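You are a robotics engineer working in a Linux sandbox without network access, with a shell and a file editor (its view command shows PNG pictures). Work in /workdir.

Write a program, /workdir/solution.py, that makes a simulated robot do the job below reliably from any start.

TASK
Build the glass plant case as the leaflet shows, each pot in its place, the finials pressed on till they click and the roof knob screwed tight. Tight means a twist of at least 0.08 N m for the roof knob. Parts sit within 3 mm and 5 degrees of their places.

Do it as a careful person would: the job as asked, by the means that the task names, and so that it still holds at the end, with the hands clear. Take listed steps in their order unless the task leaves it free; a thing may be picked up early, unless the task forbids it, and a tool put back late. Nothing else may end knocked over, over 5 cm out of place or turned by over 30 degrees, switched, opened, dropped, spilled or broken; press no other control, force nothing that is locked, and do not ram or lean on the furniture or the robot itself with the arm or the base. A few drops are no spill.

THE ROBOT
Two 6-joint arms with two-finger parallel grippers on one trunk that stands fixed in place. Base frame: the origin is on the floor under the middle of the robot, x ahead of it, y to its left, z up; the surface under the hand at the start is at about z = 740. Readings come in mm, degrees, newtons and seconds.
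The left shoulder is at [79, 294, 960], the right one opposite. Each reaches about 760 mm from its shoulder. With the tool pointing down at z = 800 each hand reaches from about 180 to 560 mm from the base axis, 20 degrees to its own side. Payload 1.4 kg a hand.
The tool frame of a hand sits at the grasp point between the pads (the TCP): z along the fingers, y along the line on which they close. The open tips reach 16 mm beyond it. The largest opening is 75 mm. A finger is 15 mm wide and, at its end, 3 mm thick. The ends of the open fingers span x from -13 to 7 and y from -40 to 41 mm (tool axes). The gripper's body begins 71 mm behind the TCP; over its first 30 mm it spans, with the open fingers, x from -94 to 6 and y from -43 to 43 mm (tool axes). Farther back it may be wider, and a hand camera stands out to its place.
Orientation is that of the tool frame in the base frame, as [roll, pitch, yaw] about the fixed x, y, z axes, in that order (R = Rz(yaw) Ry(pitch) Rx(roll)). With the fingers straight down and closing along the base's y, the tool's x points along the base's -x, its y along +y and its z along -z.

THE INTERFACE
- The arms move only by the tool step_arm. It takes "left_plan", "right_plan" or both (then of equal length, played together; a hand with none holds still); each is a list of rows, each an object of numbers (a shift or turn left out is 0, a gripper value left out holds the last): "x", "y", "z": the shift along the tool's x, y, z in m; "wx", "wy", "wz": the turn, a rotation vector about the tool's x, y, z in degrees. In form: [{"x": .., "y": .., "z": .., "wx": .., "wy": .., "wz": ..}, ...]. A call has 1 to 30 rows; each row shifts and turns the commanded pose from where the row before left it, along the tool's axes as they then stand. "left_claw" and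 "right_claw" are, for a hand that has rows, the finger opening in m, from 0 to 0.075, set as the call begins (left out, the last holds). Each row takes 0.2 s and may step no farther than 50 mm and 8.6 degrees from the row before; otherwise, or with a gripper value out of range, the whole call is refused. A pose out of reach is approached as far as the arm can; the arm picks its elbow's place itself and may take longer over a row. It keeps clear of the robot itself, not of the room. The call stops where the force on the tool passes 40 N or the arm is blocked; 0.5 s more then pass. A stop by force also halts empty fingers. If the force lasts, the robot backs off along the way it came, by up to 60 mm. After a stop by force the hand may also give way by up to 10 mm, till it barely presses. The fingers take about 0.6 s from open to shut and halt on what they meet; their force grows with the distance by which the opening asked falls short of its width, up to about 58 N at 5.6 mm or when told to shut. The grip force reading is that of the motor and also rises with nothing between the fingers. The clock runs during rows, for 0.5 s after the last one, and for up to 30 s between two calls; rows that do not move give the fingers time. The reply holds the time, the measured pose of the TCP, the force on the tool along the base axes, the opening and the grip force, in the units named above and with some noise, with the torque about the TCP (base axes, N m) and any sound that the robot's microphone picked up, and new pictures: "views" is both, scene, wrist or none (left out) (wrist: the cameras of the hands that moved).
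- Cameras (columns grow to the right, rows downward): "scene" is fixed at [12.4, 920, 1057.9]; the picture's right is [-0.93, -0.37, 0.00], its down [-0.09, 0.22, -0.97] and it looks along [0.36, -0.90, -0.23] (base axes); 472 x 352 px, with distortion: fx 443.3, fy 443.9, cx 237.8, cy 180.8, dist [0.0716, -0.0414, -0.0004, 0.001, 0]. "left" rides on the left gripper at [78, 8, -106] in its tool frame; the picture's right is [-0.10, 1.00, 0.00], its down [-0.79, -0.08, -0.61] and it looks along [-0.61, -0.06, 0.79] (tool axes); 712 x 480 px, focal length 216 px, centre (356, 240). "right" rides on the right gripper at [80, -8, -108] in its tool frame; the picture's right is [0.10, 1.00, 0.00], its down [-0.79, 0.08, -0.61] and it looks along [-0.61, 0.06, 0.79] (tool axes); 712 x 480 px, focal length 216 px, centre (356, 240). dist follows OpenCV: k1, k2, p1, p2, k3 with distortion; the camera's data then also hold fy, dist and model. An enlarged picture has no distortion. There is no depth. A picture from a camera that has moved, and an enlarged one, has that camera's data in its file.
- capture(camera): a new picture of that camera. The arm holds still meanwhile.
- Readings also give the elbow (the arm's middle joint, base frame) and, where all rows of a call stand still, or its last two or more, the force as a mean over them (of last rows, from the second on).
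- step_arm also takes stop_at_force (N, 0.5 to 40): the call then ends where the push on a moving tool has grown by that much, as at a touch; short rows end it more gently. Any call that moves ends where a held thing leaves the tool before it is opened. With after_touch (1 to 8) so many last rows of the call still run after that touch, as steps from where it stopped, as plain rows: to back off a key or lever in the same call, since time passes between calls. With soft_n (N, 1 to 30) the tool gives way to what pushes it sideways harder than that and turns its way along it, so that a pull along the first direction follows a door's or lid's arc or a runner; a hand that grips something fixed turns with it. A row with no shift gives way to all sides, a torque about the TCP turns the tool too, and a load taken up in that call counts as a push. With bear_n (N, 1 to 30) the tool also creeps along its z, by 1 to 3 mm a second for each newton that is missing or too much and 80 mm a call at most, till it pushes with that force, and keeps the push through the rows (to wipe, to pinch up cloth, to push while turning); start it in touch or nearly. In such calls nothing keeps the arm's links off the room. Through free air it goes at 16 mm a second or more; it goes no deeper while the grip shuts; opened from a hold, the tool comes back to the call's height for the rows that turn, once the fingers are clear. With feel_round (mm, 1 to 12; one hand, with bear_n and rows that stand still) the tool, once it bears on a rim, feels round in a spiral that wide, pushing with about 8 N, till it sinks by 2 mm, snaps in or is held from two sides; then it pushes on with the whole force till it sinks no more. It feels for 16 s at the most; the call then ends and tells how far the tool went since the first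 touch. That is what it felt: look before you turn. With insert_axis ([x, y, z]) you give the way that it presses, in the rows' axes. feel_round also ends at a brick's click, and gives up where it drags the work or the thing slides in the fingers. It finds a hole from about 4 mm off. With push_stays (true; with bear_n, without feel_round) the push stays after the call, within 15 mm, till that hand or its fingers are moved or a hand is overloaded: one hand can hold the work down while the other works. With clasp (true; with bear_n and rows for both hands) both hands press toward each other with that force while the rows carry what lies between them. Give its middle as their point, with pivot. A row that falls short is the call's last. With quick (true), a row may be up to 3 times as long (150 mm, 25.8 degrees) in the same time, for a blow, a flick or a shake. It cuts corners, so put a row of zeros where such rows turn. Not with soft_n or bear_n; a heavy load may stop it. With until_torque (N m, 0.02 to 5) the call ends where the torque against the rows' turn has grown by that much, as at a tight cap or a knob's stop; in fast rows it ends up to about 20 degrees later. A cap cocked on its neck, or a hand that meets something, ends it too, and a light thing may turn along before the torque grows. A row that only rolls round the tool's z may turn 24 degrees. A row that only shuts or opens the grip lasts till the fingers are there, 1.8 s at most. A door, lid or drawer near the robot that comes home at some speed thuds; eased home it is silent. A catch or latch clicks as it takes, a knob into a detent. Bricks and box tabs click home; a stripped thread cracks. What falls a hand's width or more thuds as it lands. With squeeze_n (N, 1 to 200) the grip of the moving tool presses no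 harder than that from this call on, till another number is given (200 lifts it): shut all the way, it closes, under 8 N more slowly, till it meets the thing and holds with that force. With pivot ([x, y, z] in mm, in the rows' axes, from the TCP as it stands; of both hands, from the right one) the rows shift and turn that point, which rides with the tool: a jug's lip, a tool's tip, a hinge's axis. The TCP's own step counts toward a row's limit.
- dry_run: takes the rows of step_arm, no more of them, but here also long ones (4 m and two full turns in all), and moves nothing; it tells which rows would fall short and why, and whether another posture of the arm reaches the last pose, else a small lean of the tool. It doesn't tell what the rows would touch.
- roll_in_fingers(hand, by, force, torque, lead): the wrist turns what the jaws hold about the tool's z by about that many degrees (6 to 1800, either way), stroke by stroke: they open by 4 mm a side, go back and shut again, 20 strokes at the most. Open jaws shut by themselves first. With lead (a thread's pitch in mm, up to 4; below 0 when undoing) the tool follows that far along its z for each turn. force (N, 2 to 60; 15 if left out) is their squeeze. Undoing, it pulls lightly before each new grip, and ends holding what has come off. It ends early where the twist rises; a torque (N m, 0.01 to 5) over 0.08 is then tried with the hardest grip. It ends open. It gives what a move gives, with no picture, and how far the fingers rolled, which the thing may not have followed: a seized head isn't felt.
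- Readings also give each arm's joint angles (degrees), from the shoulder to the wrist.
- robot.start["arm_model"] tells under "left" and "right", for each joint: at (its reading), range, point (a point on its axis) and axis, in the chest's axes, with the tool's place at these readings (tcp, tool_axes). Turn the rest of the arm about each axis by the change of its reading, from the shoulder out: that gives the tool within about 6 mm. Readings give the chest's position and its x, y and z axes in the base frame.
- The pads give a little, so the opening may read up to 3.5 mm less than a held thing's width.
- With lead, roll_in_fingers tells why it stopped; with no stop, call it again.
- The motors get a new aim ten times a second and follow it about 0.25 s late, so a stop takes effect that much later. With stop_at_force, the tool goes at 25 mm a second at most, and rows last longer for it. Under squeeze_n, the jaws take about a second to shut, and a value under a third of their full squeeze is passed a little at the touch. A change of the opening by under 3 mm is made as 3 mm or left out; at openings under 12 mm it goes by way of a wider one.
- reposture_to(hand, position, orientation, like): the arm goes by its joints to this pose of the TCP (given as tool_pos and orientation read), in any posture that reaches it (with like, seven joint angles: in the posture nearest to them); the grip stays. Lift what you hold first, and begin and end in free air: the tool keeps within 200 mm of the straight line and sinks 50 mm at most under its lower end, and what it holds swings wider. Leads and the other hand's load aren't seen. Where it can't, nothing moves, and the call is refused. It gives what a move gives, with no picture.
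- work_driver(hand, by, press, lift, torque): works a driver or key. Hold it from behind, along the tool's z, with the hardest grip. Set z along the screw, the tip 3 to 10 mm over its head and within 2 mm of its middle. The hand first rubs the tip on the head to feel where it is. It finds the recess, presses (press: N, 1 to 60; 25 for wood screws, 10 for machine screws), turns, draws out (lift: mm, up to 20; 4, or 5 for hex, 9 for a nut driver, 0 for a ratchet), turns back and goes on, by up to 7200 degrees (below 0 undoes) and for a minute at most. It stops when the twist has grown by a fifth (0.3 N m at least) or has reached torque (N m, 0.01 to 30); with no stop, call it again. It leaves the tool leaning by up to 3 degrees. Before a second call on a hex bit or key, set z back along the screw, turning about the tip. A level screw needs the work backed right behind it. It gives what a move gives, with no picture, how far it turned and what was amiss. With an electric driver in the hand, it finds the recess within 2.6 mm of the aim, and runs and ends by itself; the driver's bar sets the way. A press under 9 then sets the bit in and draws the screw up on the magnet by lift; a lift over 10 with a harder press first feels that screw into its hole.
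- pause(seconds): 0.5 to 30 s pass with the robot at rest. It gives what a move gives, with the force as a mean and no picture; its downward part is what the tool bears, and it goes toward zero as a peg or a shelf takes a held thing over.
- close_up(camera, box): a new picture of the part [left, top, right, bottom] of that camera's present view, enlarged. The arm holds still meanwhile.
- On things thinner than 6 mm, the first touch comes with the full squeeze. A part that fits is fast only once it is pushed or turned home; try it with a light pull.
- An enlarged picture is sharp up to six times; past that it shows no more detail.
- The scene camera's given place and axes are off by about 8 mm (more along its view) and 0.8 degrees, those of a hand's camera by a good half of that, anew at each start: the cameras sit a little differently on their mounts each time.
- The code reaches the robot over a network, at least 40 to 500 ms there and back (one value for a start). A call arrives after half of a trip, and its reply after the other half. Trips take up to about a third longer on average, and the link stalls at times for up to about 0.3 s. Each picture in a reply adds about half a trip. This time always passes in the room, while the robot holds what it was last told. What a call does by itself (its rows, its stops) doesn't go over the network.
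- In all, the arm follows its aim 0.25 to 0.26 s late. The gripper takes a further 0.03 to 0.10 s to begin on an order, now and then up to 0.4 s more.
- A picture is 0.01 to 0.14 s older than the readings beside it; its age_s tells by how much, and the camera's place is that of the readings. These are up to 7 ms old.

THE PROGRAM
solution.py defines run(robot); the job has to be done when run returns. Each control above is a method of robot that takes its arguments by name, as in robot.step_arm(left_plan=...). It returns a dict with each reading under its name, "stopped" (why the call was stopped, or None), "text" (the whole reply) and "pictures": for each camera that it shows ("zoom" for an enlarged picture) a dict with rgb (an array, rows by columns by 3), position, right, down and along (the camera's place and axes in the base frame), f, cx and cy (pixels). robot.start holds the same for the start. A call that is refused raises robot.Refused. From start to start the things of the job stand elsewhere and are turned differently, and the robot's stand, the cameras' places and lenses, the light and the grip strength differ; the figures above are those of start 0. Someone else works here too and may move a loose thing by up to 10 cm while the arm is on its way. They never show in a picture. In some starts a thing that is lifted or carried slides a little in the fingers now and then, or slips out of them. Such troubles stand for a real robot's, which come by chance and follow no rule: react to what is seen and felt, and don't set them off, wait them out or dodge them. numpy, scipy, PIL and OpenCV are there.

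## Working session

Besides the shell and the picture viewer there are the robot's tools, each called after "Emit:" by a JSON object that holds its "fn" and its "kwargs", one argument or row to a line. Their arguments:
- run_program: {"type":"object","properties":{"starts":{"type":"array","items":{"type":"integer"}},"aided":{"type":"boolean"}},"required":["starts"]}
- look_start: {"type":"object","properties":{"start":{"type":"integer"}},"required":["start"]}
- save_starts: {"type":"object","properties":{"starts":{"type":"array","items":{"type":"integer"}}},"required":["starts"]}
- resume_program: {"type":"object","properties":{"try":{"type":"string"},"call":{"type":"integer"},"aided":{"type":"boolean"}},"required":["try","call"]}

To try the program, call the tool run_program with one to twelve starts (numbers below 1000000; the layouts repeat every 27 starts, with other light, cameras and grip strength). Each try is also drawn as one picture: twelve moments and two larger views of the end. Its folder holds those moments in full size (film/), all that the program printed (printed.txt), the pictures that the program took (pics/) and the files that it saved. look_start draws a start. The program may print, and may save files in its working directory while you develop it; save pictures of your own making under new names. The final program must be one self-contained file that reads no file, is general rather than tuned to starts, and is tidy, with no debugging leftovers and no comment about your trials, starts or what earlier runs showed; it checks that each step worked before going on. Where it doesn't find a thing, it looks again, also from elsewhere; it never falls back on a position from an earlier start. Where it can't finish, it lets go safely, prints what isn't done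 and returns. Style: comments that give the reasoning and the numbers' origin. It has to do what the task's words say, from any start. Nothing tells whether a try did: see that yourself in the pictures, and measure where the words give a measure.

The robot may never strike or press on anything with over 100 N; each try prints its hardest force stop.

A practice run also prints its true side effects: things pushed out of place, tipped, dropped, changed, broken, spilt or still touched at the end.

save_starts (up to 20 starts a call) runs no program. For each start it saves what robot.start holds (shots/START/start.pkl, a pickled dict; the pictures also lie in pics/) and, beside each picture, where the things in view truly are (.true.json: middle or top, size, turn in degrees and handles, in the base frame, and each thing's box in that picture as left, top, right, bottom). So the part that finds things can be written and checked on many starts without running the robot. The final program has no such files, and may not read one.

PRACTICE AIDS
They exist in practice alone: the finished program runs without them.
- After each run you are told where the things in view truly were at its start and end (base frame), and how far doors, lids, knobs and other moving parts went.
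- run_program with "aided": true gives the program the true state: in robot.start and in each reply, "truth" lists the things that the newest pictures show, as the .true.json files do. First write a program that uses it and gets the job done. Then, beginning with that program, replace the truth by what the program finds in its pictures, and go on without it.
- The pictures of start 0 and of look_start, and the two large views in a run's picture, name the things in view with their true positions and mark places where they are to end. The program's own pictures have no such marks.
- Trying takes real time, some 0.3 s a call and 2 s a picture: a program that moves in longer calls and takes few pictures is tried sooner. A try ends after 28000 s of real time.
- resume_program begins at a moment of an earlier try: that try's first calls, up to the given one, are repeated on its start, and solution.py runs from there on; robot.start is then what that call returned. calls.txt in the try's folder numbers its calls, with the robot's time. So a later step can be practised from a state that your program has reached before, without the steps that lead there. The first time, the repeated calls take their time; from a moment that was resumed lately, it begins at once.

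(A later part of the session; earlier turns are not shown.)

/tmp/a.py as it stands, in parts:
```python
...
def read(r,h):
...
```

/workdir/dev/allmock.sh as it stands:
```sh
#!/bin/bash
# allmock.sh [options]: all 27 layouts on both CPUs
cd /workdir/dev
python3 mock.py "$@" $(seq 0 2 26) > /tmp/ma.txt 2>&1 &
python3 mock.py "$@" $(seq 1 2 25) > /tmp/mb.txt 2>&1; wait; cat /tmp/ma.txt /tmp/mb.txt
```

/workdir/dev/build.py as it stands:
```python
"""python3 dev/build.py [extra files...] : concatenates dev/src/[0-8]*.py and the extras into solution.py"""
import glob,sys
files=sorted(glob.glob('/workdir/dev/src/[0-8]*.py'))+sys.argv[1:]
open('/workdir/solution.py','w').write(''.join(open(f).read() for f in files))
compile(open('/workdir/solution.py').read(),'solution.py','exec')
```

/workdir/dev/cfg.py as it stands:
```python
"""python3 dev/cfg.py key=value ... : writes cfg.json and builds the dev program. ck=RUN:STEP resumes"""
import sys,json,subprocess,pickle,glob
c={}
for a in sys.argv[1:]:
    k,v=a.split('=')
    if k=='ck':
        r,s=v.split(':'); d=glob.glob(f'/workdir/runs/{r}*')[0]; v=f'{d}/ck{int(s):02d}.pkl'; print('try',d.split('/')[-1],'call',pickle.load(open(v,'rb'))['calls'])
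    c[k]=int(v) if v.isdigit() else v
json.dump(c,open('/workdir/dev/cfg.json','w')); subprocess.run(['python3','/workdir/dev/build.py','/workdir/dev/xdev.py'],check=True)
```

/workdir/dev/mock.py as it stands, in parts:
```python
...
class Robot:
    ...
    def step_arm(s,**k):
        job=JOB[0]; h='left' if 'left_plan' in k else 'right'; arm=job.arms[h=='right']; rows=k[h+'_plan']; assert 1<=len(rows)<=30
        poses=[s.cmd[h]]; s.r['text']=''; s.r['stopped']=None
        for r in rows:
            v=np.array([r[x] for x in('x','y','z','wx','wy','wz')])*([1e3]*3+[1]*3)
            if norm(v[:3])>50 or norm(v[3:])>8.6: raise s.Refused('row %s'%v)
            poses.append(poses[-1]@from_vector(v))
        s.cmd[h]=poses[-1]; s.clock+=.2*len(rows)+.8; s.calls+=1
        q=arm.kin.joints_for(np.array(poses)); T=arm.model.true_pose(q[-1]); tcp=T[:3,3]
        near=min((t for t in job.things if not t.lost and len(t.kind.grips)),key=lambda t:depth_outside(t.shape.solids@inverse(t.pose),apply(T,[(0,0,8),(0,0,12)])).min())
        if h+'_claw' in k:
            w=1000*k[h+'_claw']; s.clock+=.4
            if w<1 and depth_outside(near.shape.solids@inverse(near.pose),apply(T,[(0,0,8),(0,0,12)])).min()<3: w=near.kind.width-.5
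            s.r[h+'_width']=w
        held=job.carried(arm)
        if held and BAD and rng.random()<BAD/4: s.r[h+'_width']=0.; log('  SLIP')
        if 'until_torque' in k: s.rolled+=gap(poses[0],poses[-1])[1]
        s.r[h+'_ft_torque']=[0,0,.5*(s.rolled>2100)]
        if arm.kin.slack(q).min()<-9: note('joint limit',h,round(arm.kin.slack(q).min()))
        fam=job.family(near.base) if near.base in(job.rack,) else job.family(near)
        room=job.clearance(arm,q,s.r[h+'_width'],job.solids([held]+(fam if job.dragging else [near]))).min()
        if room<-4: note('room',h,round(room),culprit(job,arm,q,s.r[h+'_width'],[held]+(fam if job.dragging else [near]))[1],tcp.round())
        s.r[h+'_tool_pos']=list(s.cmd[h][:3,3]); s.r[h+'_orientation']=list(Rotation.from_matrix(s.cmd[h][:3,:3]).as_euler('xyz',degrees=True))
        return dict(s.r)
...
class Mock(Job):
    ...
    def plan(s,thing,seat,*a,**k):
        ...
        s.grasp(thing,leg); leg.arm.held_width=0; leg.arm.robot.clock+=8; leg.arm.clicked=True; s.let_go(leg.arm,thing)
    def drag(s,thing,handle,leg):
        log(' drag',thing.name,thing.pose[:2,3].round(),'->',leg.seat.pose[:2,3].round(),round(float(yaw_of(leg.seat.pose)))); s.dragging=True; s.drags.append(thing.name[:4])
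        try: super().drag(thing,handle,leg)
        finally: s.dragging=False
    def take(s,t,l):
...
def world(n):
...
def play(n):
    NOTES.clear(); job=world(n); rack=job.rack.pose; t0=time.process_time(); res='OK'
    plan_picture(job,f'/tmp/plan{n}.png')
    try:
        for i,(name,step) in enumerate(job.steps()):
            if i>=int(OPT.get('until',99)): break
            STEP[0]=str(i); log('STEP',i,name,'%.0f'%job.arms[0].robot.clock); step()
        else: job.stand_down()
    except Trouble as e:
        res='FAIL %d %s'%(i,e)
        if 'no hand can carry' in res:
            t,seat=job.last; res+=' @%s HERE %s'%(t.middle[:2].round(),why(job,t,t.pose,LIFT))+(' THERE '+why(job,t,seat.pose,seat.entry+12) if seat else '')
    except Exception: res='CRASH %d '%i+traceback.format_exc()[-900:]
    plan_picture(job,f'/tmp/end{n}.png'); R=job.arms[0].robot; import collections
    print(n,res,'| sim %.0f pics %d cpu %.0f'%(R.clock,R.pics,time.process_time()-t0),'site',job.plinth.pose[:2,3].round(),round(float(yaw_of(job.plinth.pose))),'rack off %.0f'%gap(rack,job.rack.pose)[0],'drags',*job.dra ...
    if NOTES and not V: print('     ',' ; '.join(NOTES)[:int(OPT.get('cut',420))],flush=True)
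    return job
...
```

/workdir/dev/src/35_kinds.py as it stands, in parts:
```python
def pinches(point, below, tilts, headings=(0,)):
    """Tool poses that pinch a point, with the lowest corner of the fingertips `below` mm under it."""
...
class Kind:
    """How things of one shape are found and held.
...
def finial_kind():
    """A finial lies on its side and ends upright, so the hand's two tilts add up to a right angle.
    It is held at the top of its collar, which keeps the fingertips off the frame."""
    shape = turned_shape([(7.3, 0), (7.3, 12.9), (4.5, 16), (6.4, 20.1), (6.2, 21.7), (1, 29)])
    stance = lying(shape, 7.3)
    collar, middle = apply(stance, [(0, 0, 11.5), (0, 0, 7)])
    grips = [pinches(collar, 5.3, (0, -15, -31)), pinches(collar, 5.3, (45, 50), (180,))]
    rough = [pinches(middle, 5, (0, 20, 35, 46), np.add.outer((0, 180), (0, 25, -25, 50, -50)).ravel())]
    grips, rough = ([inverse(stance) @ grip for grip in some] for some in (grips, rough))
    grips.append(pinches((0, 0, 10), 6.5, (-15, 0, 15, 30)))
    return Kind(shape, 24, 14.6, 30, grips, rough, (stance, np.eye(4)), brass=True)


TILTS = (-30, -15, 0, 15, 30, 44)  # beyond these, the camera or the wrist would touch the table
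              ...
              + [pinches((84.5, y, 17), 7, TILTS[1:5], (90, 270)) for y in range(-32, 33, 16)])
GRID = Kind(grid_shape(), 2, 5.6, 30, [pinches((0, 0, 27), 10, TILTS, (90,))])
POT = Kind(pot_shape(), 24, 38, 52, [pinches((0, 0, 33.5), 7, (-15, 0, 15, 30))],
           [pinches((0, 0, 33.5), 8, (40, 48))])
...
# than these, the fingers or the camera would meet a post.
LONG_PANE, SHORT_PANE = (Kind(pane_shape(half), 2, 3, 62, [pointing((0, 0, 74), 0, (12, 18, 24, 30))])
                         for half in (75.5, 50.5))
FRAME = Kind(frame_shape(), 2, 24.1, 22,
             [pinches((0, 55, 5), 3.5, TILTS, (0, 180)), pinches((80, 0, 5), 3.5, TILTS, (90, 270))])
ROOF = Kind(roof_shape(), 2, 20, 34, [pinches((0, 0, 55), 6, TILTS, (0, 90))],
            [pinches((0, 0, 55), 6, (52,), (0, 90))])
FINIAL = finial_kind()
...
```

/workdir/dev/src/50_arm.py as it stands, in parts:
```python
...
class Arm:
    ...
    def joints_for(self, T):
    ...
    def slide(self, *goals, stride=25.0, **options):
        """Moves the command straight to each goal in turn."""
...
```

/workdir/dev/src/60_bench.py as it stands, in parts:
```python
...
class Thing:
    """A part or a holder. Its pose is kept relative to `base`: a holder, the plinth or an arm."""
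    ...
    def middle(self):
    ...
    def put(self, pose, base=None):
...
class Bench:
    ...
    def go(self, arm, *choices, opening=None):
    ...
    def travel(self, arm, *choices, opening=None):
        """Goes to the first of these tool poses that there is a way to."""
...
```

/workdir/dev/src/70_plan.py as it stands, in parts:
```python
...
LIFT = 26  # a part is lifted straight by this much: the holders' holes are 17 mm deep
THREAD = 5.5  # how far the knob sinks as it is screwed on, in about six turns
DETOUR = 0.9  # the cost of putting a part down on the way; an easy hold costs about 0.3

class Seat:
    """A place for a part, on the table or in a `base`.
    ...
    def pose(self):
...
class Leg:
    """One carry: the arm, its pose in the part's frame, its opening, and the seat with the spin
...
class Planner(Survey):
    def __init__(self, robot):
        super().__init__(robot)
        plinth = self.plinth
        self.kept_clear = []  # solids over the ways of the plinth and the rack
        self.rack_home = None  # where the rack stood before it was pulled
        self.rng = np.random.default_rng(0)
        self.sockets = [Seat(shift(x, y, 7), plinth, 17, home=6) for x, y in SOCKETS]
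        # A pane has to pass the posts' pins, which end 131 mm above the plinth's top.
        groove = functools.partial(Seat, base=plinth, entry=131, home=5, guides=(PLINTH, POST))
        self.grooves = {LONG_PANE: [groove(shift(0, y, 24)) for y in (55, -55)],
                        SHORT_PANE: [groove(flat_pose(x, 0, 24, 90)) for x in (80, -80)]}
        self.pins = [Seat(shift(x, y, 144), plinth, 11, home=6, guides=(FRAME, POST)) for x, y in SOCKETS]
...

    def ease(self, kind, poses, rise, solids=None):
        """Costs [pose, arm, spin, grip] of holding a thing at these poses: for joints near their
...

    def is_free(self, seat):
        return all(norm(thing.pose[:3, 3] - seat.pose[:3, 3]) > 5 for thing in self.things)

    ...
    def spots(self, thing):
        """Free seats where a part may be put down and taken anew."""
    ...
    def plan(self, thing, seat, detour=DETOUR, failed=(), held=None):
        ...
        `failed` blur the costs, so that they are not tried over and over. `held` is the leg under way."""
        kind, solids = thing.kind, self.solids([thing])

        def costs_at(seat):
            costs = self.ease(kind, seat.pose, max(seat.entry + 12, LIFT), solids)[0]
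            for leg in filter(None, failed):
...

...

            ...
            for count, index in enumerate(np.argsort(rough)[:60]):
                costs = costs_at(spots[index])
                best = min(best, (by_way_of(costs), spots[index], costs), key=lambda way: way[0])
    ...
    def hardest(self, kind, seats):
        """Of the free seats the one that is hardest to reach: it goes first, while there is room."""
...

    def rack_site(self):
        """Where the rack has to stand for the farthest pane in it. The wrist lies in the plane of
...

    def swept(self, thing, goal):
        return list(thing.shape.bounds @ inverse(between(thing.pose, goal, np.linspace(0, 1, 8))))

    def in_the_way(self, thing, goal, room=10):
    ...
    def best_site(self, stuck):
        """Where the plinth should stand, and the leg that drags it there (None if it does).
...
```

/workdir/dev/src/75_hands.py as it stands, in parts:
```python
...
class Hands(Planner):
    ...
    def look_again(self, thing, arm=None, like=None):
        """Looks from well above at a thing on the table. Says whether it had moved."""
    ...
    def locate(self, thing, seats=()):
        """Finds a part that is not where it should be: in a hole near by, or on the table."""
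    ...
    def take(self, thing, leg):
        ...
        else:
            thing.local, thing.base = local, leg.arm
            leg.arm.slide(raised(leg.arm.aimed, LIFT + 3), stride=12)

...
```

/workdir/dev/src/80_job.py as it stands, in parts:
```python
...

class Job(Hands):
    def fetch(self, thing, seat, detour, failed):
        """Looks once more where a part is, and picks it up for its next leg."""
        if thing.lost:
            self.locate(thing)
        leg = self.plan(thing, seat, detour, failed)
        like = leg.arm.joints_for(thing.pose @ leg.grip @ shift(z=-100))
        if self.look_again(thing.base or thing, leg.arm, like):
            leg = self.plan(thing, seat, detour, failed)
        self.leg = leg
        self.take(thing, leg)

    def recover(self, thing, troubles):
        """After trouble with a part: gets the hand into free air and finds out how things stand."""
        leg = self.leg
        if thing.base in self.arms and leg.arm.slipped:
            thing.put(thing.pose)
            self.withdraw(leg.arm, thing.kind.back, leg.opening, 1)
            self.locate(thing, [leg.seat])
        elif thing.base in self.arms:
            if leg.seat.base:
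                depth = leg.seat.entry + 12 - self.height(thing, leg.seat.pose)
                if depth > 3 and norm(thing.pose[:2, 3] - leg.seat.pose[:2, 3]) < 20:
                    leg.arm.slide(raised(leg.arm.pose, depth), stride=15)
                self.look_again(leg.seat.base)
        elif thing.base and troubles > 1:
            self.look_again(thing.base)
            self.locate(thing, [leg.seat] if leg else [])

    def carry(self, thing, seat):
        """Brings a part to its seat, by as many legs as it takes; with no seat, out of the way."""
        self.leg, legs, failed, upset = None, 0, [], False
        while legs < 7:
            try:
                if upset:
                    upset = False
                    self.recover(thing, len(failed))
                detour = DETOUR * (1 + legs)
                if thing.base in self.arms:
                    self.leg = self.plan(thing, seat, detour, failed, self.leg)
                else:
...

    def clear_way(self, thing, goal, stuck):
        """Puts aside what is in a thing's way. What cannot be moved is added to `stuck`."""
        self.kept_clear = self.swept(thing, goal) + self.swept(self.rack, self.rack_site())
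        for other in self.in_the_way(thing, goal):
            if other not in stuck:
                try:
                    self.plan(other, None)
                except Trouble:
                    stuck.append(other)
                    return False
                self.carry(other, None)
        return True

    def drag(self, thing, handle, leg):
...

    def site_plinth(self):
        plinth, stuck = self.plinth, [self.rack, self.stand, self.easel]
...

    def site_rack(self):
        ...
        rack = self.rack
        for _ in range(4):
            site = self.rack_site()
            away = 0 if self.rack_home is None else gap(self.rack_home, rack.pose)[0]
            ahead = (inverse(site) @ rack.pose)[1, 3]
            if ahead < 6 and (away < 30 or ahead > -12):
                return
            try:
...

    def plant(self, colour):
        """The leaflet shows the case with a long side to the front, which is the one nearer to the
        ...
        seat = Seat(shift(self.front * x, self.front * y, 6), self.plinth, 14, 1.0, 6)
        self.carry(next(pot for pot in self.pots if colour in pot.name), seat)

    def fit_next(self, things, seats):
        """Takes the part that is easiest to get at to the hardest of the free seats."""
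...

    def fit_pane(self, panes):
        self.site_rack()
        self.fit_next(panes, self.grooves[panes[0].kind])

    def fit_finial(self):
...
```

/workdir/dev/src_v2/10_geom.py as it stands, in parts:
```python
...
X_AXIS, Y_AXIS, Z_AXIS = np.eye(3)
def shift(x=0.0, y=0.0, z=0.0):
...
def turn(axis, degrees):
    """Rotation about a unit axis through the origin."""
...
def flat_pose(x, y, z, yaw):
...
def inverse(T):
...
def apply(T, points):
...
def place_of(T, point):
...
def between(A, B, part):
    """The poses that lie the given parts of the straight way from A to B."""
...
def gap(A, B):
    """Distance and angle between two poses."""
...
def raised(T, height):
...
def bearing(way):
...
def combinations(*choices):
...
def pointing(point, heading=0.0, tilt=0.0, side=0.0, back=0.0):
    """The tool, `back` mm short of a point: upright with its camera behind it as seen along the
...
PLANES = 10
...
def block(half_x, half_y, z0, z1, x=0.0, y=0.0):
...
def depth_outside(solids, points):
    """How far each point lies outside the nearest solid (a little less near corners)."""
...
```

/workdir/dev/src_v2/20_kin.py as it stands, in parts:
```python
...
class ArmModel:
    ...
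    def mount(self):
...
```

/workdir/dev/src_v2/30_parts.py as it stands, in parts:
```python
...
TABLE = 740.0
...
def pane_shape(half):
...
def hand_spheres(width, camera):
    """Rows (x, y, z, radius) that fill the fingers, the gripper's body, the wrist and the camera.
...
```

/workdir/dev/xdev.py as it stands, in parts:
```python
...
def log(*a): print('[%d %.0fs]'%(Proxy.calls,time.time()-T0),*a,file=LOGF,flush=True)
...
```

View /tmp/m.png

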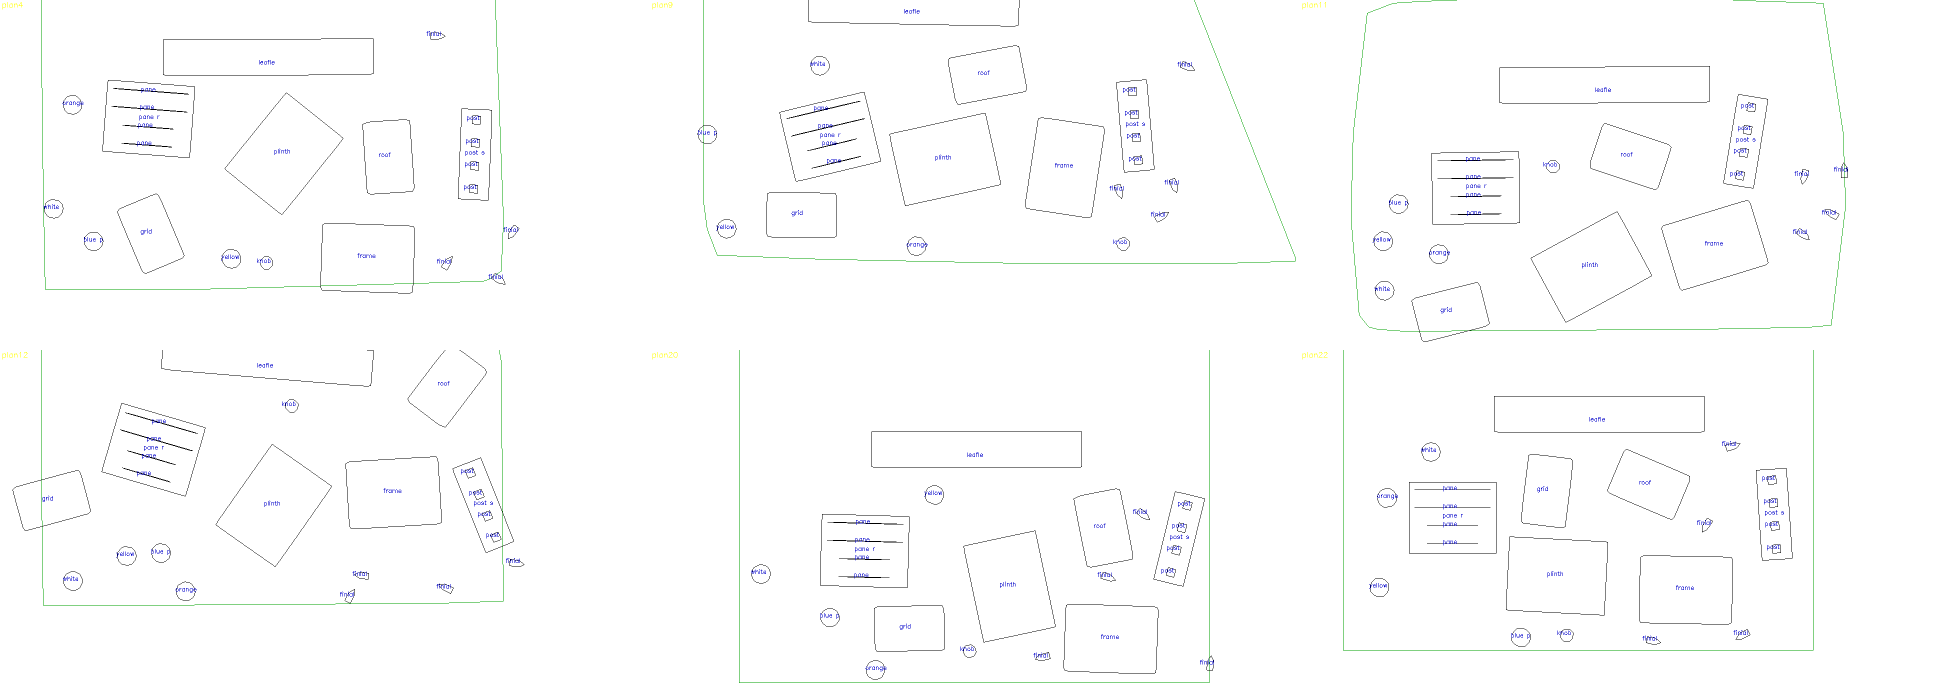

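```bash
cd /workdir/dev; cp -r src src_v3; python3 - <<'E'
def sub(p,*pairs):
    s=open('src/'+p).read()
    for a,b in zip(pairs[::2],pairs[1::2]):
        assert s.count(a)==1,(p,a,s.count(a)); s=s.replace(a,b)
    open('src/'+p,'w').write(s)
open('edit.py','w').write('''def sub(p,*pairs):
    s=open('/workdir/dev/src/'+p).read()
    for a,b in zip(pairs[::2],pairs[1::2]):
        assert s.count(a)==1,(p,a,s.count(a)); s=s.replace(a,b)
    open('/workdir/dev/src/'+p,'w').write(s)
def between_marks(p,a,b,new):
    s=open('/workdir/dev/src/'+p).read(); i=s.index(a); j=s.index(b,i) if b else len(s)
    open('/workdir/dev/src/'+p,'w').write(s[:i]+new+s[j:])
''')
from edit import *
sub('35_kinds.py',
'''LONG_PANE, SHORT_PANE = (Kind(pane_shape(half), 2, 3, 62, [pointing((0, 0, 74), 0, (12, 18, 24, 30))])
                         for half in (75.5, 50.5))''',
'''LONG_PANE = Kind(pane_shape(75.5), 2, 3, 62, [pointing((-4, 0, 74), 0, (13, 19, 25, 30))])
SHORT_PANE = Kind(pane_shape(50.5), 2, 3, 62, [pointing((-4, 0, 74), 0, (23, 27))])''',
"[pinches((0, 0, 27), 10, TILTS, (90,))]","[pinches((0, y, 27), 10, np.arange(-30, 46, 7.5), (90,)) for y in (0, -6)]",
"rough = [pinches(middle, 5, (0, 20, 35, 46),","rough = [pinches(middle, 5, (-30, -15, 0, 20, 35, 46),",
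"[pinches((0, 0, 55), 6, (52,), (0, 90))]","[pinches((0, 0, 55), 6, (52, 58, 63), (0, 45, 90, 135))]")
sub('70_plan.py',
'''        self.kept_clear = []  # solids over the ways of the plinth and the rack
''','''        self.kept_clear = []  # solids over the ways of the plinth and the rack
        self.coming = np.zeros((0, PLANES, 4))  # the room that the finished case will take
''',
'''        kind, solids = thing.kind, self.solids([thing])

        def costs_at(seat):
''','''        kind, now = thing.kind, self.solids([thing])
        later = now if seat else np.concatenate([now, self.coming])

        def costs_at(seat, solids=now):
''',
"costs = costs_at(spots[index])","costs = costs_at(spots[index], later)",
'''    def is_free(self, seat):''','''    def takeable(self, thing, solids):
        return np.isfinite(self.ease(thing.kind, thing.pose, LIFT, solids)).any()

    def loose(self):
        """The parts that lie on the table by themselves."""
        return [thing for thing in self.things
                if len(thing.kind.grips) and not (thing.base or thing.lost or thing is self.plinth)]

    def is_free(self, seat):''')
between_marks('70_plan.py','    def rack_site(self):','    def swept(','''    def slide_leg(self, thing, handle, goal, solids):
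        """The cost and the leg for sliding a thing to a goal by a handle that is part of it."""
        kind, poses = handle.kind, between(thing.pose, goal, np.linspace(0, 1, 3)) @ inverse(thing.pose) @ handle.pose
        costs = sum(self.ease(kind, pose, 0, solids)[0] for pose in poses)
        arm, spin, grip = np.unravel_index(costs.argmin(), costs.shape)
        return costs.min(), Leg(self.arms[arm], kind.spins[spin] @ kind.grips[grip], kind.openings[grip], Seat(goal))

    def rake_way(self, thing, solids):
        """How the frame may serve to draw in a small part that lies out of reach: the seat at
        which it is laid round the part and the leg that pulls it, or None."""
        best = (np.inf, None)
        base = min((arm.kin.base for arm in self.arms), key=lambda base: norm(thing.middle[:2] - base))
        for heading in bearing(thing.middle[:2] - base) + np.arange(-45, 46, 15):
            far = flat_pose(*thing.middle[:2], TABLE, heading) @ shift(x=-35)
            way = far @ shift(x=np.linspace(0, -RAKE, 6))
            if depth_outside(solids[1:], apply(way, FRAME.shape.filling + (0, 0, 4))).min() > 8:
                frame = Thing("frame", FRAME, far)
                cost, leg = self.slide_leg(frame, frame, way[-1], solids)
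                seat = Seat(far, entry=2 * (thing.middle[2] - TABLE), aim=3, home=6)
                best = min(best, (cost + norm(way[-1, :2, 3] - base) / 100, (seat, leg)), key=lambda way: way[0])
        return best[1]

    def rack_site(self):
        """Where the rack has to stand for the farthest pane in it, and to free the pots behind it.
        The wrist lies in the plane of a pane that the hand grips, so no lean of the hand helps
        with one that is out of reach."""
        home = self.rack.pose if self.rack_home is None else self.rack_home
        family = self.family(self.rack)
        pane = max(family[1:], key=lambda pane: pane.local[1, 3])
        pulls = np.arange(0, 200, 8)
        sites = home @ shift(y=-pulls)
        costs = np.maximum(self.ease(pane.kind, sites @ pane.local, LIFT).min((1, 2, 3)), 0.25) + pulls / 500
        rack = np.concatenate([thing.shape.solids @ inverse(thing.pose) for thing in family]) @ self.rack.pose
        behind = [pot for pot in self.loose() if pot.kind is POT and place_of(inverse(home), pot.middle)[1] > 50]
        for index in np.argsort(costs):
            # The rack is taken 15 mm short of the site, since it won't end there exactly.
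            solids = np.concatenate([self.FIXED, rack @ inverse(sites[index] @ shift(y=15 * (index > 0)))])
            if all(self.takeable(pot, solids) or self.rake_way(pot, solids) for pot in behind):
                return sites[index]
        return sites[costs.argmin()]

''')
sub('70_plan.py','''DETOUR = 0.9''','''RAKE = 105  # how far the frame is pulled to draw a part in
DETOUR = 0.9''')
sub('75_hands.py','''            thing.local, thing.base = local, leg.arm
            leg.arm.slide(raised(leg.arm.aimed, LIFT + 3), stride=12)''','''            within = [] if thing.base else self.in_the_way(thing, thing.pose, 0)
            rise = max([LIFT] + [2 * (other.middle[2] - TABLE) + 5 for other in within])
            thing.local, thing.base = local, leg.arm
            leg.arm.slide(raised(leg.arm.aimed, rise + 3), stride=12)''')
between_marks('80_job.py','class Job(Hands):','    def recover(','''class Job(Hands):
    def __init__(self, robot):
        super().__init__(robot)
        self.leg = None  # the latest one
        self.waiting = []  # parts for which room is being made
        self.front = 1  # which of the plinth's long sides faces the robot

    @contextlib.contextmanager
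    def optional(self):
        """For what only makes the job easier: trouble just ends it, unless a hand is left loaded."""
        try:
            yield
        except Trouble:
            if any(map(self.carried, self.arms)):
                raise

    def make_room(self, thing):
        """Sees to it that a hand can get at a part: puts its neighbours aside, or draws it in."""
        near = sorted((other for other in self.loose() if other not in self.waiting + [thing]),
                      key=lambda other: norm(other.middle - thing.middle))[:4]
        choices = [others for count in (0, 1, 2) for others in itertools.combinations(near, count)]
        small = thing.shape.radius < 45 and not self.frame.base
        for rake, others in itertools.product((False, True) if small else (False,), choices):
            solids = self.solids([thing, *others] + [self.frame] * rake)
            if self.rake_way(thing, solids) if rake else self.takeable(thing, solids):
                break
        else:
            return
        kept_clear, waiting = self.kept_clear, self.waiting
        try:
            self.waiting = waiting + [thing]
            self.kept_clear = kept_clear + [block(150, 90, 0, 50, -60) @ shift(*-thing.pose[:2, 3], -TABLE)]
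            for other in others:
                self.carry(other, None)
            if rake:
                self.rake(thing)
        finally:
            self.kept_clear, self.waiting = kept_clear, waiting

    def rake(self, thing):
        frame = self.frame
        self.look_again(thing)
        way = self.rake_way(thing, self.solids([thing, frame]))
        if way:
            seat, leg = way
            self.carry(frame, seat)
            self.drag(frame, frame, self.slide_leg(frame, frame, leg.seat.pose @ inverse(seat.pose) @ frame.pose,
                                                   self.solids([thing, frame]))[1])
            thing.put(leg.seat.pose @ shift(x=18) @ inverse(seat.pose) @ thing.pose)
            self.carry(frame, None)
            self.look_again(thing)

    def fetch(self, thing, seat, detour, failed):
        """Looks once more where a part is, and picks it up for its next leg."""
        if thing.lost:
            self.locate(thing)
        for _ in range(3):
            self.make_room(thing)
            leg = self.plan(thing, seat, detour, failed)
            like = leg.arm.joints_for(thing.pose @ leg.grip @ shift(z=-100))
            if not self.look_again(thing.base or thing, leg.arm, like):
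                break
        self.leg = leg
        self.take(thing, leg)

''')
sub('80_job.py','''        self.leg, legs, failed, upset = None, 0, [], False
''','''        self.leg = self.leg if thing.base in self.arms else None
        legs, failed, upset = 0, [], False
''')
between_marks('80_job.py','    def clear_way(','    def drag(','''    def clear_way(self, thing, goal, stuck):
        """Puts aside what is in a thing's way. What cannot be moved is added to `stuck`."""
        for other in self.in_the_way(thing, goal):
            if other not in stuck:
                try:
                    self.plan(other, None)
                except Trouble:
                    stuck.append(other)
                    return False
                self.carry(other, None)
        return True

''')
between_marks('80_job.py','    def site_plinth(','    def plant(','''    def reserve(self, site):
        """Keeps what is put aside from where the plinth and the rack will go."""
        self.kept_clear = self.swept(self.plinth, site) + self.swept(self.rack, self.rack_site())
        self.coming = block(104, 79, 0, 190)[None] @ inverse(site)

    def site_plinth(self):
        plinth, stuck = self.plinth, [self.rack, self.stand, self.easel]
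        for _ in range(8):
            leg = self.best_site(stuck)
            if not leg:
                break
            self.reserve(leg.seat.pose)
            with self.optional():
                if self.clear_way(plinth, leg.seat.pose, stuck) and not self.look_again(plinth, leg.arm):
                    self.drag(plinth, plinth, leg)
        self.reserve(plinth.pose)
        self.front = 1 if plinth.pose[0, 1] > 0 else -1

    def site_rack(self):
        """Pulls the rack by its first pane as far as is needed, and takes it back by the last."""
        rack = self.rack
        for _ in range(4):
            site, panes = self.rack_site(), self.family(rack)[1:]
            ahead = (inverse(site) @ rack.pose)[1, 3]
            if ahead < 6 and (ahead > -10 or len(panes) > 1):
                return
            with self.optional():
                self.clear_way(rack, site, [self.plinth, self.stand, self.easel])
                if not self.look_again(rack):
                    pane = min(panes, key=lambda pane: pane.local[1, 3])
                    cost, leg = self.slide_leg(rack, pane, site, self.solids([rack, *panes]))
                    if np.isfinite(cost):
                        self.rack_home = rack.pose if self.rack_home is None else self.rack_home
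                        self.drag(rack, pane, leg)

    def gather(self):
        """Moves the parts that the case would shut in, or that lie out of reach, while there is
        room and the frame is at hand."""
        for thing in (self.frame, self.knob, *self.finials, self.roof):
            with self.optional():
                if thing.lost:
                    self.locate(thing)
                later = np.concatenate([self.solids(self.loose() + self.posts + self.panes), self.coming])
                if not self.takeable(thing, later):
                    self.carry(thing, None)

''')
sub('80_job.py','''        self.carry(next(pot for pot in self.pots if colour in pot.name), seat)
''','''        pot = next(pot for pot in self.pots if colour in pot.name)
        if not self.takeable(pot, self.solids(self.loose())):
            self.site_rack()
        self.carry(pot, seat)
''','''    def fit_pane(self, panes):
        self.site_rack()
        self.fit_next(panes, self.grooves[panes[0].kind])
''','''    def fit_pane(self, pane):
        self.site_rack()
        self.carry(pane, self.hardest(pane.kind, self.grooves[pane.kind]))
''','''        for _ in range(4):
            yield "the posts", functools.partial(self.fit_next, self.posts, self.sockets)
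        # The long panes stand behind the short ones, which are needed to move the rack by.
        for panes in (self.panes[2:], self.panes[2:], self.panes[:2], self.panes[:2]):
            yield "the panes", functools.partial(self.fit_pane, panes)
''','''        yield "the posts", self.gather
        for _ in range(4):
            yield "the posts", functools.partial(self.fit_next, self.posts, self.sockets)
        for pane in self.panes[::-1]:  # the nearest is the handle by which the rack is moved
            yield "the panes", functools.partial(self.fit_pane, pane)
        yield "the frame", self.gather
''')
p='mock.py'; s=open(p).read()
s=s.replace("""        try: super().drag(thing,handle,leg)
        finally: s.dragging=False""","""        s.dragged=thing
        try: super().drag(thing,handle,leg)
        finally: s.dragging=False""")
s=s.replace("fam=job.family(near.base) if near.base in(job.rack,) else job.family(near)","fam=job.family(job.dragged)+[near] if job.dragging else []")
s=s.replace("'rack off %.0f'%gap(rack,job.rack.pose)[0]","'rack %.0f'%gap(rack,job.rack.pose)[0]")
open(p,'w').write(s)
E
timeout 575 ./allmock.sh
```

```text
0 OK | sim 1169 pics 133 cpu 40 site [340.  36.] -1 rack 0 drags plin | fin~3 fin9 gri1 pot4 pos4 pan4 fra1 roo1 kno1
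2 OK | sim 1118 pics 129 cpu 25 site [441. 203.] 90 rack 0 drags pane pane | gri1 pot4 kno2 pos5 pan4 fra1 fin6 roo1
4 FAIL 21 no hand can carry the finial @[ 758. -226.] HERE no reach (best slack -26) THERE 474 in reach, 198 free; l g4 sl8:6 frame l g4 sl29:6 frame r g4 sl15:6 frame | sim 1113 pics 154 cpu 71 site [360. 108.] 177 rack 0 drags plin pane pane | kno1 pot5 gri1 roo12 pos4 pan4 fra1 fin4
6 OK | sim 1173 pics 130 cpu 39 site [400.  36.] -161 rack 8 drags plin pane | fra2 pot5 gri1 pos4 pan4 fin7 fin~1 roo1 kno1
8 OK | sim 1023 pics 122 cpu 29 site [340. -36.] 4 rack 0 drags plin | gri2 pot4 pos4 pan4 fra1 fin6 roo1 kno1
10 OK | sim 1123 pics 126 cpu 28 site [347.  96.] 173 rack 8 drags pane | gri1 pot4 pos4 pan4 fra1 fin7 fin~1 roo1 kno2
12 FAIL 23 no hand can carry the knob @[718.  66.] HERE no reach (best slack -15) THERE 60 in reach, 60 free; l g4 sl19:16 roof l g4 sl33:16 roof l g2 sl33:16 roof | sim 894 pics 121 cpu 54 site [420.  84.] 109 rack 0 drags plin pane pane | gri1 pot4 pos4 pan4 fra1 fin6 roo2
14 OK | sim 1105 pics 123 cpu 29 site [380.  84.] 96 rack 0 drags plin pane pane | gri1 pot4 fin6 pos4 pan4 fra1 roo1 kno1
16 OK | sim 1037 pics 118 cpu 22 site [365. -16.] -89 rack 0 drags | gri1 pot4 kno2 pos4 pan4 fra1 fin6 roo1
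18 FAIL 21 no hand can carry the finial @[ 722. -423.] HERE no reach (best slack -16) THERE 497 in reach, 204 free; l g4 sl6:6 frame l g4 sl21:6 frame l g4 sl24:6 frame | sim 784 pics 102 cpu 52 site [380.  84.] -1 rack 0 drags plin | pot5 gri1 pos4 pan4 fra1 fin6
20 FAIL 2 no hand can carry the grid @[273. 131.] HERE 50 in reach, 0 free; l g15 sl49:-1 pane r g15 sl22:-1 pane l g5 sl43:-1 fix1 THERE 36 in reach, 35 free; r g9 sl50:17 plinth r g8 sl55:17 plinth r g19 sl55:17 plinth | sim 51 pics 6 cpu 15 site [340. -36.] -180 rack 0 drags plin | kno1
22 OK | sim 1127 pics 128 cpu 32 site [378. 136.] -93 rack 0 drags pane pane | gri1 pot4 kno2 pos4 pan4 fra1 fin7 fin~1 roo1
24 OK | sim 1113 pics 126 cpu 38 site [340.  36.] -83 rack 0 drags plin | gri1 pot5 fin7 pos4 pan4 fra1 fin~1 roo1 kno1
26 FAIL 6 no hand can carry the white pot @[760. 382.] HERE no reach (best slack -16) THERE 164 in reach, 35 free; l g0 sl29:8 plinth l g1 sl21:8 plinth l g1 sl6:7 grid | sim 213 pics 35 cpu 27 site [360. 108.] 97 rack 128 drags plin pane | kno1 pot4 gri1
1 OK | sim 1121 pics 130 cpu 37 site [360.  84.] 95 rack 0 drags plin pane pane | kno2 pot5 fin6 gri1 pos4 pan4 fra1 roo1
3 OK | sim 1063 pics 124 cpu 28 site [329.  -7.] 88 rack 0 drags | gri1 pot4 pos4 pan4 fra1 fin~2 fin8 roo1 kno1
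      18:TROUBLE the finial is not where it was expected ; 23:room right -7 finial [467. -83. 796.]
5 OK | sim 1204 pics 132 cpu 38 site [360. 132.] 89 rack 8 drags plin pane pane | fra2 pot5 gri1 pos4 kno2 pan4 fin6 roo1
7 OK | sim 1120 pics 131 cpu 34 site [380.  36.] -170 rack 0 drags plin pane pane | kno2 gri1 pot4 pos4 pan4 fra1 fin~1 fin7 roo1
9 OK | sim 1152 pics 133 cpu 30 site [380.  12.] 90 rack 0 drags plin pane pane | pot6 gri1 pos4 pan4 fra1 fin5 fin~1 roo2 kno1
11 OK | sim 1137 pics 129 cpu 37 site [296.  67.] 119 rack 0 drags | pot8 gri1 pos4 pan4 fra1 fin7 roo1 kno1
13 FAIL 21 no hand can carry the finial @[688. -81.] HERE no reach (best slack -15) THERE 501 in reach, 195 free; l g4 sl4:7 frame l g4 sl21:6 frame r g4 sl14:6 frame | sim 810 pics 106 cpu 47 site [380.  60.] 10 rack 24 drags plin pane pane | kno1 pot5 gri1 pos4 pan4 fra1 fin4
      1:room left -7 yellow pot [322. 125. 766.]
15 OK | sim 1193 pics 137 cpu 29 site [360.  12.] 96 rack 0 drags plin pane pane | gri3 kno2 pot5 pos4 pan4 fra1 fin6 roo1
17 OK | sim 1059 pics 119 cpu 25 site [360.  42.] -101 rack 8 drags pane | gri1 pot4 kno2 pos4 pan4 fra1 fin6 roo1
19 OK | sim 1169 pics 134 cpu 32 site [376.  65.] 69 rack 0 drags pane pane | gri1 pot4 kno2 pos4 pan4 fra1 fin~2 fin8 roo1
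21 OK | sim 1149 pics 129 cpu 33 site [420.  60.] -162 rack 0 drags plin pane pane | gri1 pot5 pos4 pan4 fra1 fin6 fin~1 roo1 kno1
23 OK | sim 1052 pics 121 cpu 29 site [380. -12.] 86 rack 0 drags plin | gri1 pot4 pos4 pan4 fra1 fin6 fin~1 roo1 kno1
25 OK | sim 1115 pics 128 cpu 32 site [387. 150.] -90 rack 8 drags pane | gri1 pot4 fin~2 fin7 pos4 pan4 fra1 roo2 kno1
```

```bash
cd /workdir/dev; cat > /tmp/t1.py <<'E'
import sys; sys.path.insert(0,'/workdir/dev')
from mock import *
for n,name in((4,'finial'),(12,'knob'),(26,'pot')):
    job=world(n); t=max((t for t in job.things if name in t.name),key=lambda t:t.middle[0])
    base=min((arm.kin.base for arm in job.arms),key=lambda b:norm(t.middle[:2]-b)); solids=job.solids([t,job.frame]+[x for x in job.loose()]+job.posts+job.panes)
    for heading in bearing(t.middle[:2]-base)+np.arange(-45,46,15):
        far=flat_pose(*t.middle[:2],TABLE,heading)@shift(x=-35); way=far@shift(x=np.linspace(0,-RAKE,6)); f=Thing('f',FRAME,far)
        print(n,round(heading),depth_outside(solids[1:],apply(way,FRAME.shape.filling+(0,0,4))).min(),job.slide_leg(f,f,way[-1],solids)[0],job.ease(FRAME,far,0).min())
E
python3 /tmp/t1.py; python3 mock.py v 4 until=8 | tail -40; python3 mock.py v 26 until=8 | tail
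```

```text
4 -39 -6.5641327 inf 0.26696322027160935
4 -24 15.324051 1.075569008924421 0.2835261997967275
4 -9 2.650879 inf 0.2687854354496039
4 6 -8.0 1.7253153018034104 0.3542531964716929
4 21 -8.0 inf 0.26882882385458773
4 36 -8.0 inf 0.2812322786017355
4 51 -15.619995 inf 0.26809823092099594
12 -65 -14.0 inf 0.2587664326829524
12 -50 -14.0 inf 0.2670074771234263
12 -35 -14.0 inf 0.2592961097743364
12 -20 -12.21402 inf 0.3086518667800836
12 -5 -10.0 inf 0.25914845578214485
12 10 -12.541534 inf 0.2685138709979991
12 25 -14.0 inf 0.25812523127183257
26 -38 -14.0 inf 0.27219338003389987
26 -23 -14.0 inf 0.291071709947978
26 -8 -11.717438 inf 0.27374063579995206
26 7 -13.571838 inf 0.39323630339071863
26 22 -14.0 inf 0.2737939885957494
26 37 -14.0 inf 0.2905827791272805
26 52 -14.0 inf 0.2723505185236175
STEP 0 finding the parts 0
STEP 1 bringing the plinth within reach 0
 leg knob left from [304. 119. 767.] lean 15 to [336. 539. 767.] lean 15 table
 leg yellow pot left from [312. 187. 782.] lean 0 to [279. 472. 782.] lean 0 table
 drag plinth [523.  82.] -> [360. 108.] 177
STEP 2 the grid 84
 leg grid left from [360. 354. 772.] lean 0 to [360. 114. 778.] lean 0 plinth
STEP 3 the orange pot 109
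 leg orange pot left from [615. 505. 783.] lean 30 to [323. 137. 789.] lean 30 plinth
STEP 4 the blue pot 140
 leg blue pot left from [347. 463. 782.] lean 0 to [397. 128. 788.] lean 0 plinth
STEP 5 the yellow pot 168
 leg yellow pot left from [279. 472. 782.] lean 0 to [323.  88. 788.] lean 0 plinth
STEP 6 the white pot 199
 leg white pot left from [412. 543. 782.] lean 0 to [395.  84. 788.] lean 0 plinth
STEP 7 the posts 226
 leg roof right from [ 513. -127.  806.] lean 15 to [ 450. -118.  806.] lean 15 table
   ## TROUBLE no hand can carry the finial
 leg roof right from [ 450. -115.  804.] lean 0 to [ 450. -155.  804.] lean 0 table
   ## TROUBLE no hand can carry the finial
 leg roof right from [ 450. -155.  804.] lean 0 to [ 467. -135.  804.] lean 0 table
   ## TROUBLE no hand can carry the finial
 leg roof right from [ 467. -135.  804.] lean 0 to [ 446. -147.  804.] lean 0 table
   ## TROUBLE no hand can carry the finial
 leg roof right from [ 446. -147.  804.] lean 0 to [ 465. -151.  804.] lean 0 table
   ## TROUBLE no hand can carry the finial
 leg roof right from [ 465. -151.  804.] lean 0 to [ 462. -130.  804.] lean 0 table
   ## TROUBLE no hand can carry the finial
4 OK | sim 378 pics 61 cpu 38 site [360. 108.] 177 rack 0 drags plin | kno1 pot5 gri1 roo6
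 leg yellow pot left from [379. 511. 783.] lean 15 to [331. 141. 789.] lean 15 plinth
STEP 6 the white pot 192
 drag pane rack [505. 356.] -> [380. 329.] -78
   ## TROUBLE no hand can carry the white pot
   ## TROUBLE no hand can carry the white pot
   ## TROUBLE no hand can carry the white pot
   ## TROUBLE no hand can carry the white pot
   ## TROUBLE no hand can carry the white pot
   ## TROUBLE no hand can carry the white pot
26 FAIL 6 no hand can carry the white pot @[760. 382.] HERE no reach (best slack -16) THERE 164 in reach, 35 free; l g0 sl29:8 plinth l g1 sl21:8 plinth l g1 sl6:7 grid | sim 213 pics 35 cpu 25 site [360. 108.] 97 rack 128 drags plin pane | kno1 pot4 gri1
```

```bash
cd /workdir/dev; cat > e1.py <<'E'
arm=job.arms[0]
for tilt,roll in ((52,0),(62,0),(75,0),(62,35),(62,-35)):
    T=pointing((520,470,TABLE+130),20,tilt)@turn(Z_AXIS,roll)
    job.barred=[]
    job.travel(arm,T,opening=20)
    sp=hand_spheres(20,tuple(arm.model.given_mount[:3,3])).copy(); sp[:,3]-=0.05*np.hypot(sp[:,0],sp[:,2]-10)
    low=lambda:(apply(arm.pose,sp[:,:3])[:,2]-sp[:,3]-TABLE)
    arm.slide(raised(arm.aimed,-(low().min()-16)))
    for k in range(12):
        arm.slide(raised(arm.aimed,-4),stride=12)
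        log('tilt',tilt,roll,'low %.1f'%low().min(),sp[low().argmin()],'tip %.1f'%low()[:6].min(),'lag %.1f'%arm.lag,'rot %.1f'%gap(arm.pose,arm.aimed)[1],arm.force,'z row',arm.pose[2])
        if arm.lag>7 or arm.force[2]>22: break
    arm.slide(T)
log(arm.model.given_mount[:3,3],arm.model.mount()[:3,3])
E
python3 cfg.py ck=023:16 extra=/workdir/dev/e1.py extra_at=16
```

```text
try 023_start0 call 501
```

Emit:
{"fn": "resume_program", "kwargs": {
  "try": "023_start0",
  "call": 501
}}

```text
start 0: the program ran to its end; ended at 1017 s after 39 calls; force stops 1, the hardest at 41 N; side effects: none; picture: runs/030_start0/film.png
truly, at the start (base frame, mm): case plinth middle [496.0, 80.0, 752.0], turned 24.0 degrees; pot grid middle [286.0, 249.0, 758.0], turned -98.0 degrees; orange thumb pot middle [206.0, 394.0, 773.0], turned 180.0 degrees; blue thumb pot middle [338.0, 504.0, 773.0], turned 42.0 degrees; yellow thumb pot middle [442.0, 477.0, 773.0], turned -97.0 degrees; white thumb pot middle [279.0, 395.0, 773.0], turned 50.0 degrees; corner post middle [348.0, -360.0, 819.0], turned -93.0 degrees; corner post middle [394.0, -363.0, 819.0], turned -93.0 degrees; corner post middle [440.0, -365.0, 819.0], turned -93.0 degrees; corner post middle [485.0, -368.0, 819.0], turned -93.0 degrees; short pane middle [379.0, 348.0, 799.0], turned -95.0 degrees; short pane middle [415.0, 345.0, 799.0], turned -95.0 degrees; long pane middle [451.0, 342.0, 799.0], turned -95.0 degrees; long pane middle [486.0, 338.0, 799.0], turned -95.0 degrees; top frame middle [348.0, -180.0, 745.0], turned -87.0 degrees; glazed roof middle [576.0, -248.0, 775.0], turned 85.0 degrees
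truly, at the end (base frame, mm): case plinth middle [357.0, 66.0, 752.0], turned 0.0 degrees; pot grid middle [356.0, 66.0, 764.0], turned -180.0 degrees; orange thumb pot middle [319.0, 87.0, 779.0], turned 44.0 degrees; blue thumb pot middle [393.0, 88.0, 779.0], turned 119.0 degrees; yellow thumb pot middle [321.0, 43.0, 779.0], turned 27.0 degrees; white thumb pot middle [393.0, 43.0, 779.0], turned -81.0 degrees; corner post middle [437.0, 121.0, 821.0], turned 0.0 degrees; corner post middle [437.0, 11.0, 821.0], turned -90.0 degrees; corner post middle [277.0, 121.0, 821.0], turned 0.0 degrees; corner post middle [276.0, 11.0, 821.0], turned 0.0 degrees; short pane middle [437.0, 65.0, 818.0], turned 90.0 degrees; short pane middle [277.0, 66.0, 818.0], turned 90.0 degrees; long pane middle [357.0, 11.0, 818.0], turned 180.0 degrees; long pane middle [357.0, 121.0, 818.0], turned 180.0 degrees; top frame middle [356.0, 66.0, 879.0], turned 0.0 degrees; glazed roof middle [576.0, -248.0, 775.0], turned 85.0 degrees
reached step 16 calls 540 real 51 cpu 1
```

```bash
cd /workdir; cut -c1-200 runs/030*/trace.txt
```

```text
[0 1s] begin 22:43:17
[501 1s] STEP 16 the frame
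[505 10s] tilt 52 0 low 11.9 [  87.94    8.03 -117.77   24.  ] tip 19.1 lag 1.6 rot 0.3 [-0.4  0.3  1.5] z row [ -0.79   0.    -0.61 773.04]
[506 11s] tilt 52 0 low 9.1 [  87.94    8.03 -117.77   24.  ] tip 16.0 lag 2.6 rot 0.3 [-4.  -0.9  6.8] z row [ -0.79   0.    -0.62 769.94]
[507 12s] tilt 52 0 low 8.3 [  87.94    8.03 -117.77   24.  ] tip 14.9 lag 5.5 rot 0.3 [-3.1 -0.4 16.3] z row [ -0.79   0.    -0.62 768.84]
[508 14s] tilt 52 0 low 7.4 [  87.94    8.03 -117.77   24.  ] tip 13.8 lag 8.4 rot 0.4 [-7.4 -2.8 28.5] z row [ -0.79   0.    -0.62 767.73]
[512 18s] tilt 62 0 low 12.9 [  87.94    8.03 -117.77   24.  ] tip 46.7 lag 3.0 rot 0.3 [0.  0.5 1.5] z row [ -0.88   0.    -0.47 799.04]
[513 19s] tilt 62 0 low 9.3 [  87.94    8.03 -117.77   24.  ] tip 42.8 lag 3.2 rot 0.3 [-0.5 -0.4  8.1] z row [ -0.88   0.    -0.47 795.19]
[514 20s] tilt 62 0 low 8.2 [  87.94    8.03 -117.77   24.  ] tip 41.7 lag 6.1 rot 0.5 [-7.1 -1.5 19.3] z row [ -0.88   0.    -0.47 794.09]
[515 21s]   ! step_arm stopped in row 3 (left hand): the force on the tool passed its limit at 41 N (the readings are from after the stop); the commanded pose is now the measured one ['stopped in row 
[515 21s] tilt 62 0 low 9.2 [  87.94    8.03 -117.77   24.  ] tip 41.9 lag 0.0 rot 0.0 [-2.4 -1.2 10.8] z row [ -0.88   0.    -0.48 794.33]
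[516 23s] tilt 62 0 low 7.7 [  87.94    8.03 -117.77   24.  ] tip 40.6 lag 2.8 rot 0.1 [-7.3 -2.7 27.2] z row [ -0.88   0.    -0.48 793.06]
[520 28s] tilt 75 0 low 13.3 [  87.94    8.03 -117.77   24.  ] tip 82.3 lag 0.5 rot 0.2 [-4.1 -2.  11.3] z row [ -0.97   0.    -0.26 832.07]
[521 29s] tilt 75 0 low 13.3 [  87.94    8.03 -117.77   24.  ] tip 87.7 lag 9.5 rot 2.3 [-4.  -0.8 13.2] z row [ -0.98   0.    -0.22 837.01]
[525 34s] tilt 62 35 low 13.0 [  87.94    8.03 -117.77   24.  ] tip 24.1 lag -1.3 rot 0.1 [-0.6  0.1  1.4] z row [ -0.72   0.51  -0.47 781.51]
[526 35s] tilt 62 35 low 8.3 [  87.94    8.03 -117.77   24.  ] tip 19.4 lag -2.0 rot 0.1 [1.  0.7 1.6] z row [ -0.72   0.51  -0.47 776.78]
[527 36s] tilt 62 35 low 4.7 [  87.94    8.03 -117.77   24.  ] tip 15.8 lag -1.5 rot 0.2 [-0.9 -0.1  2.1] z row [ -0.72   0.51  -0.47 773.22]
[528 37s] tilt 62 35 low 0.9 [  87.94    8.03 -117.77   24.  ] tip 12.1 lag -1.2 rot 0.2 [-0.8  0.7  1.5] z row [ -0.72   0.51  -0.47 769.46]
[529 38s] tilt 62 35 low -3.3 [  87.94    8.03 -117.77   24.  ] tip 7.8 lag -1.5 rot 0.2 [-2.1 -1.2  0.7] z row [ -0.72   0.51  -0.47 765.21]
[530 39s] tilt 62 35 low -7.2 [  87.94    8.03 -117.77   24.  ] tip 5.2 lag -0.1 rot 0.6 [-0.9  0.5  2.2] z row [ -0.73   0.51  -0.46 762.52]
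[531 40s] tilt 62 35 low -9.2 [  87.94    8.03 -117.77   24.  ] tip 4.6 lag 3.2 rot 1.3 [-1.   1.   2.9] z row [ -0.73   0.52  -0.45 761.83]
[532 41s] tilt 62 35 low -11.3 [  87.94    8.03 -117.77   24.  ] tip 3.8 lag 6.4 rot 2.0 [-2.9 -0.1  8. ] z row [ -0.73   0.52  -0.44 761.02]
[533 42s] tilt 62 35 low -11.8 [  87.94    8.03 -117.77   24.  ] tip 2.4 lag 9.1 rot 3.1 [-2.5 -2.6 12.1] z row [ -0.72   0.54  -0.44 759.71]
[537 48s] tilt 62 -35 low 12.6 [  87.94    8.03 -117.77   24.  ] tip 32.0 lag -1.3 rot 0.3 [-0.4  1.   1.3] z row [ -0.73  -0.5   -0.47 789.34]
[538 49s] tilt 62 -35 low 11.1 [  87.94    8.03 -117.77   24.  ] tip 30.4 lag 1.2 rot 0.8 [-4.7  1.8 12.5] z row [ -0.72  -0.51  -0.47 787.81]
[539 50s] tilt 62 -35 low 10.5 [  87.94    8.03 -117.77   24.  ] tip 29.2 lag 4.2 rot 1.9 [-9.9  3.9 23.3] z row [ -0.71  -0.53  -0.46 786.73]
[540 51s] [  77.94    8.03 -105.77] [  83.08   10.49 -120.  ]
```

```bash
cd /workdir/dev; sed -i 's/arm=job.arms\[0\]/arm=job.arms[1]/; s/((52,0),(62,0),(75,0),(62,35),(62,-35))/((56,0),(64,0),(72,0),(66,30),(66,-30))/; s/(520,470,TABLE+130),20,tilt/(495,-200,TABLE+130),10,tilt/; s/min()-16/min()-8/; s/arm.lag>7 or arm.force\[2\]>22/arm.lag>6 or arm.force[2]>14/' e1.py; python3 cfg.py ck=023:16 extra=/workdir/dev/e1.py extra_at=16
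```

```text
try 023_start0 call 501
```

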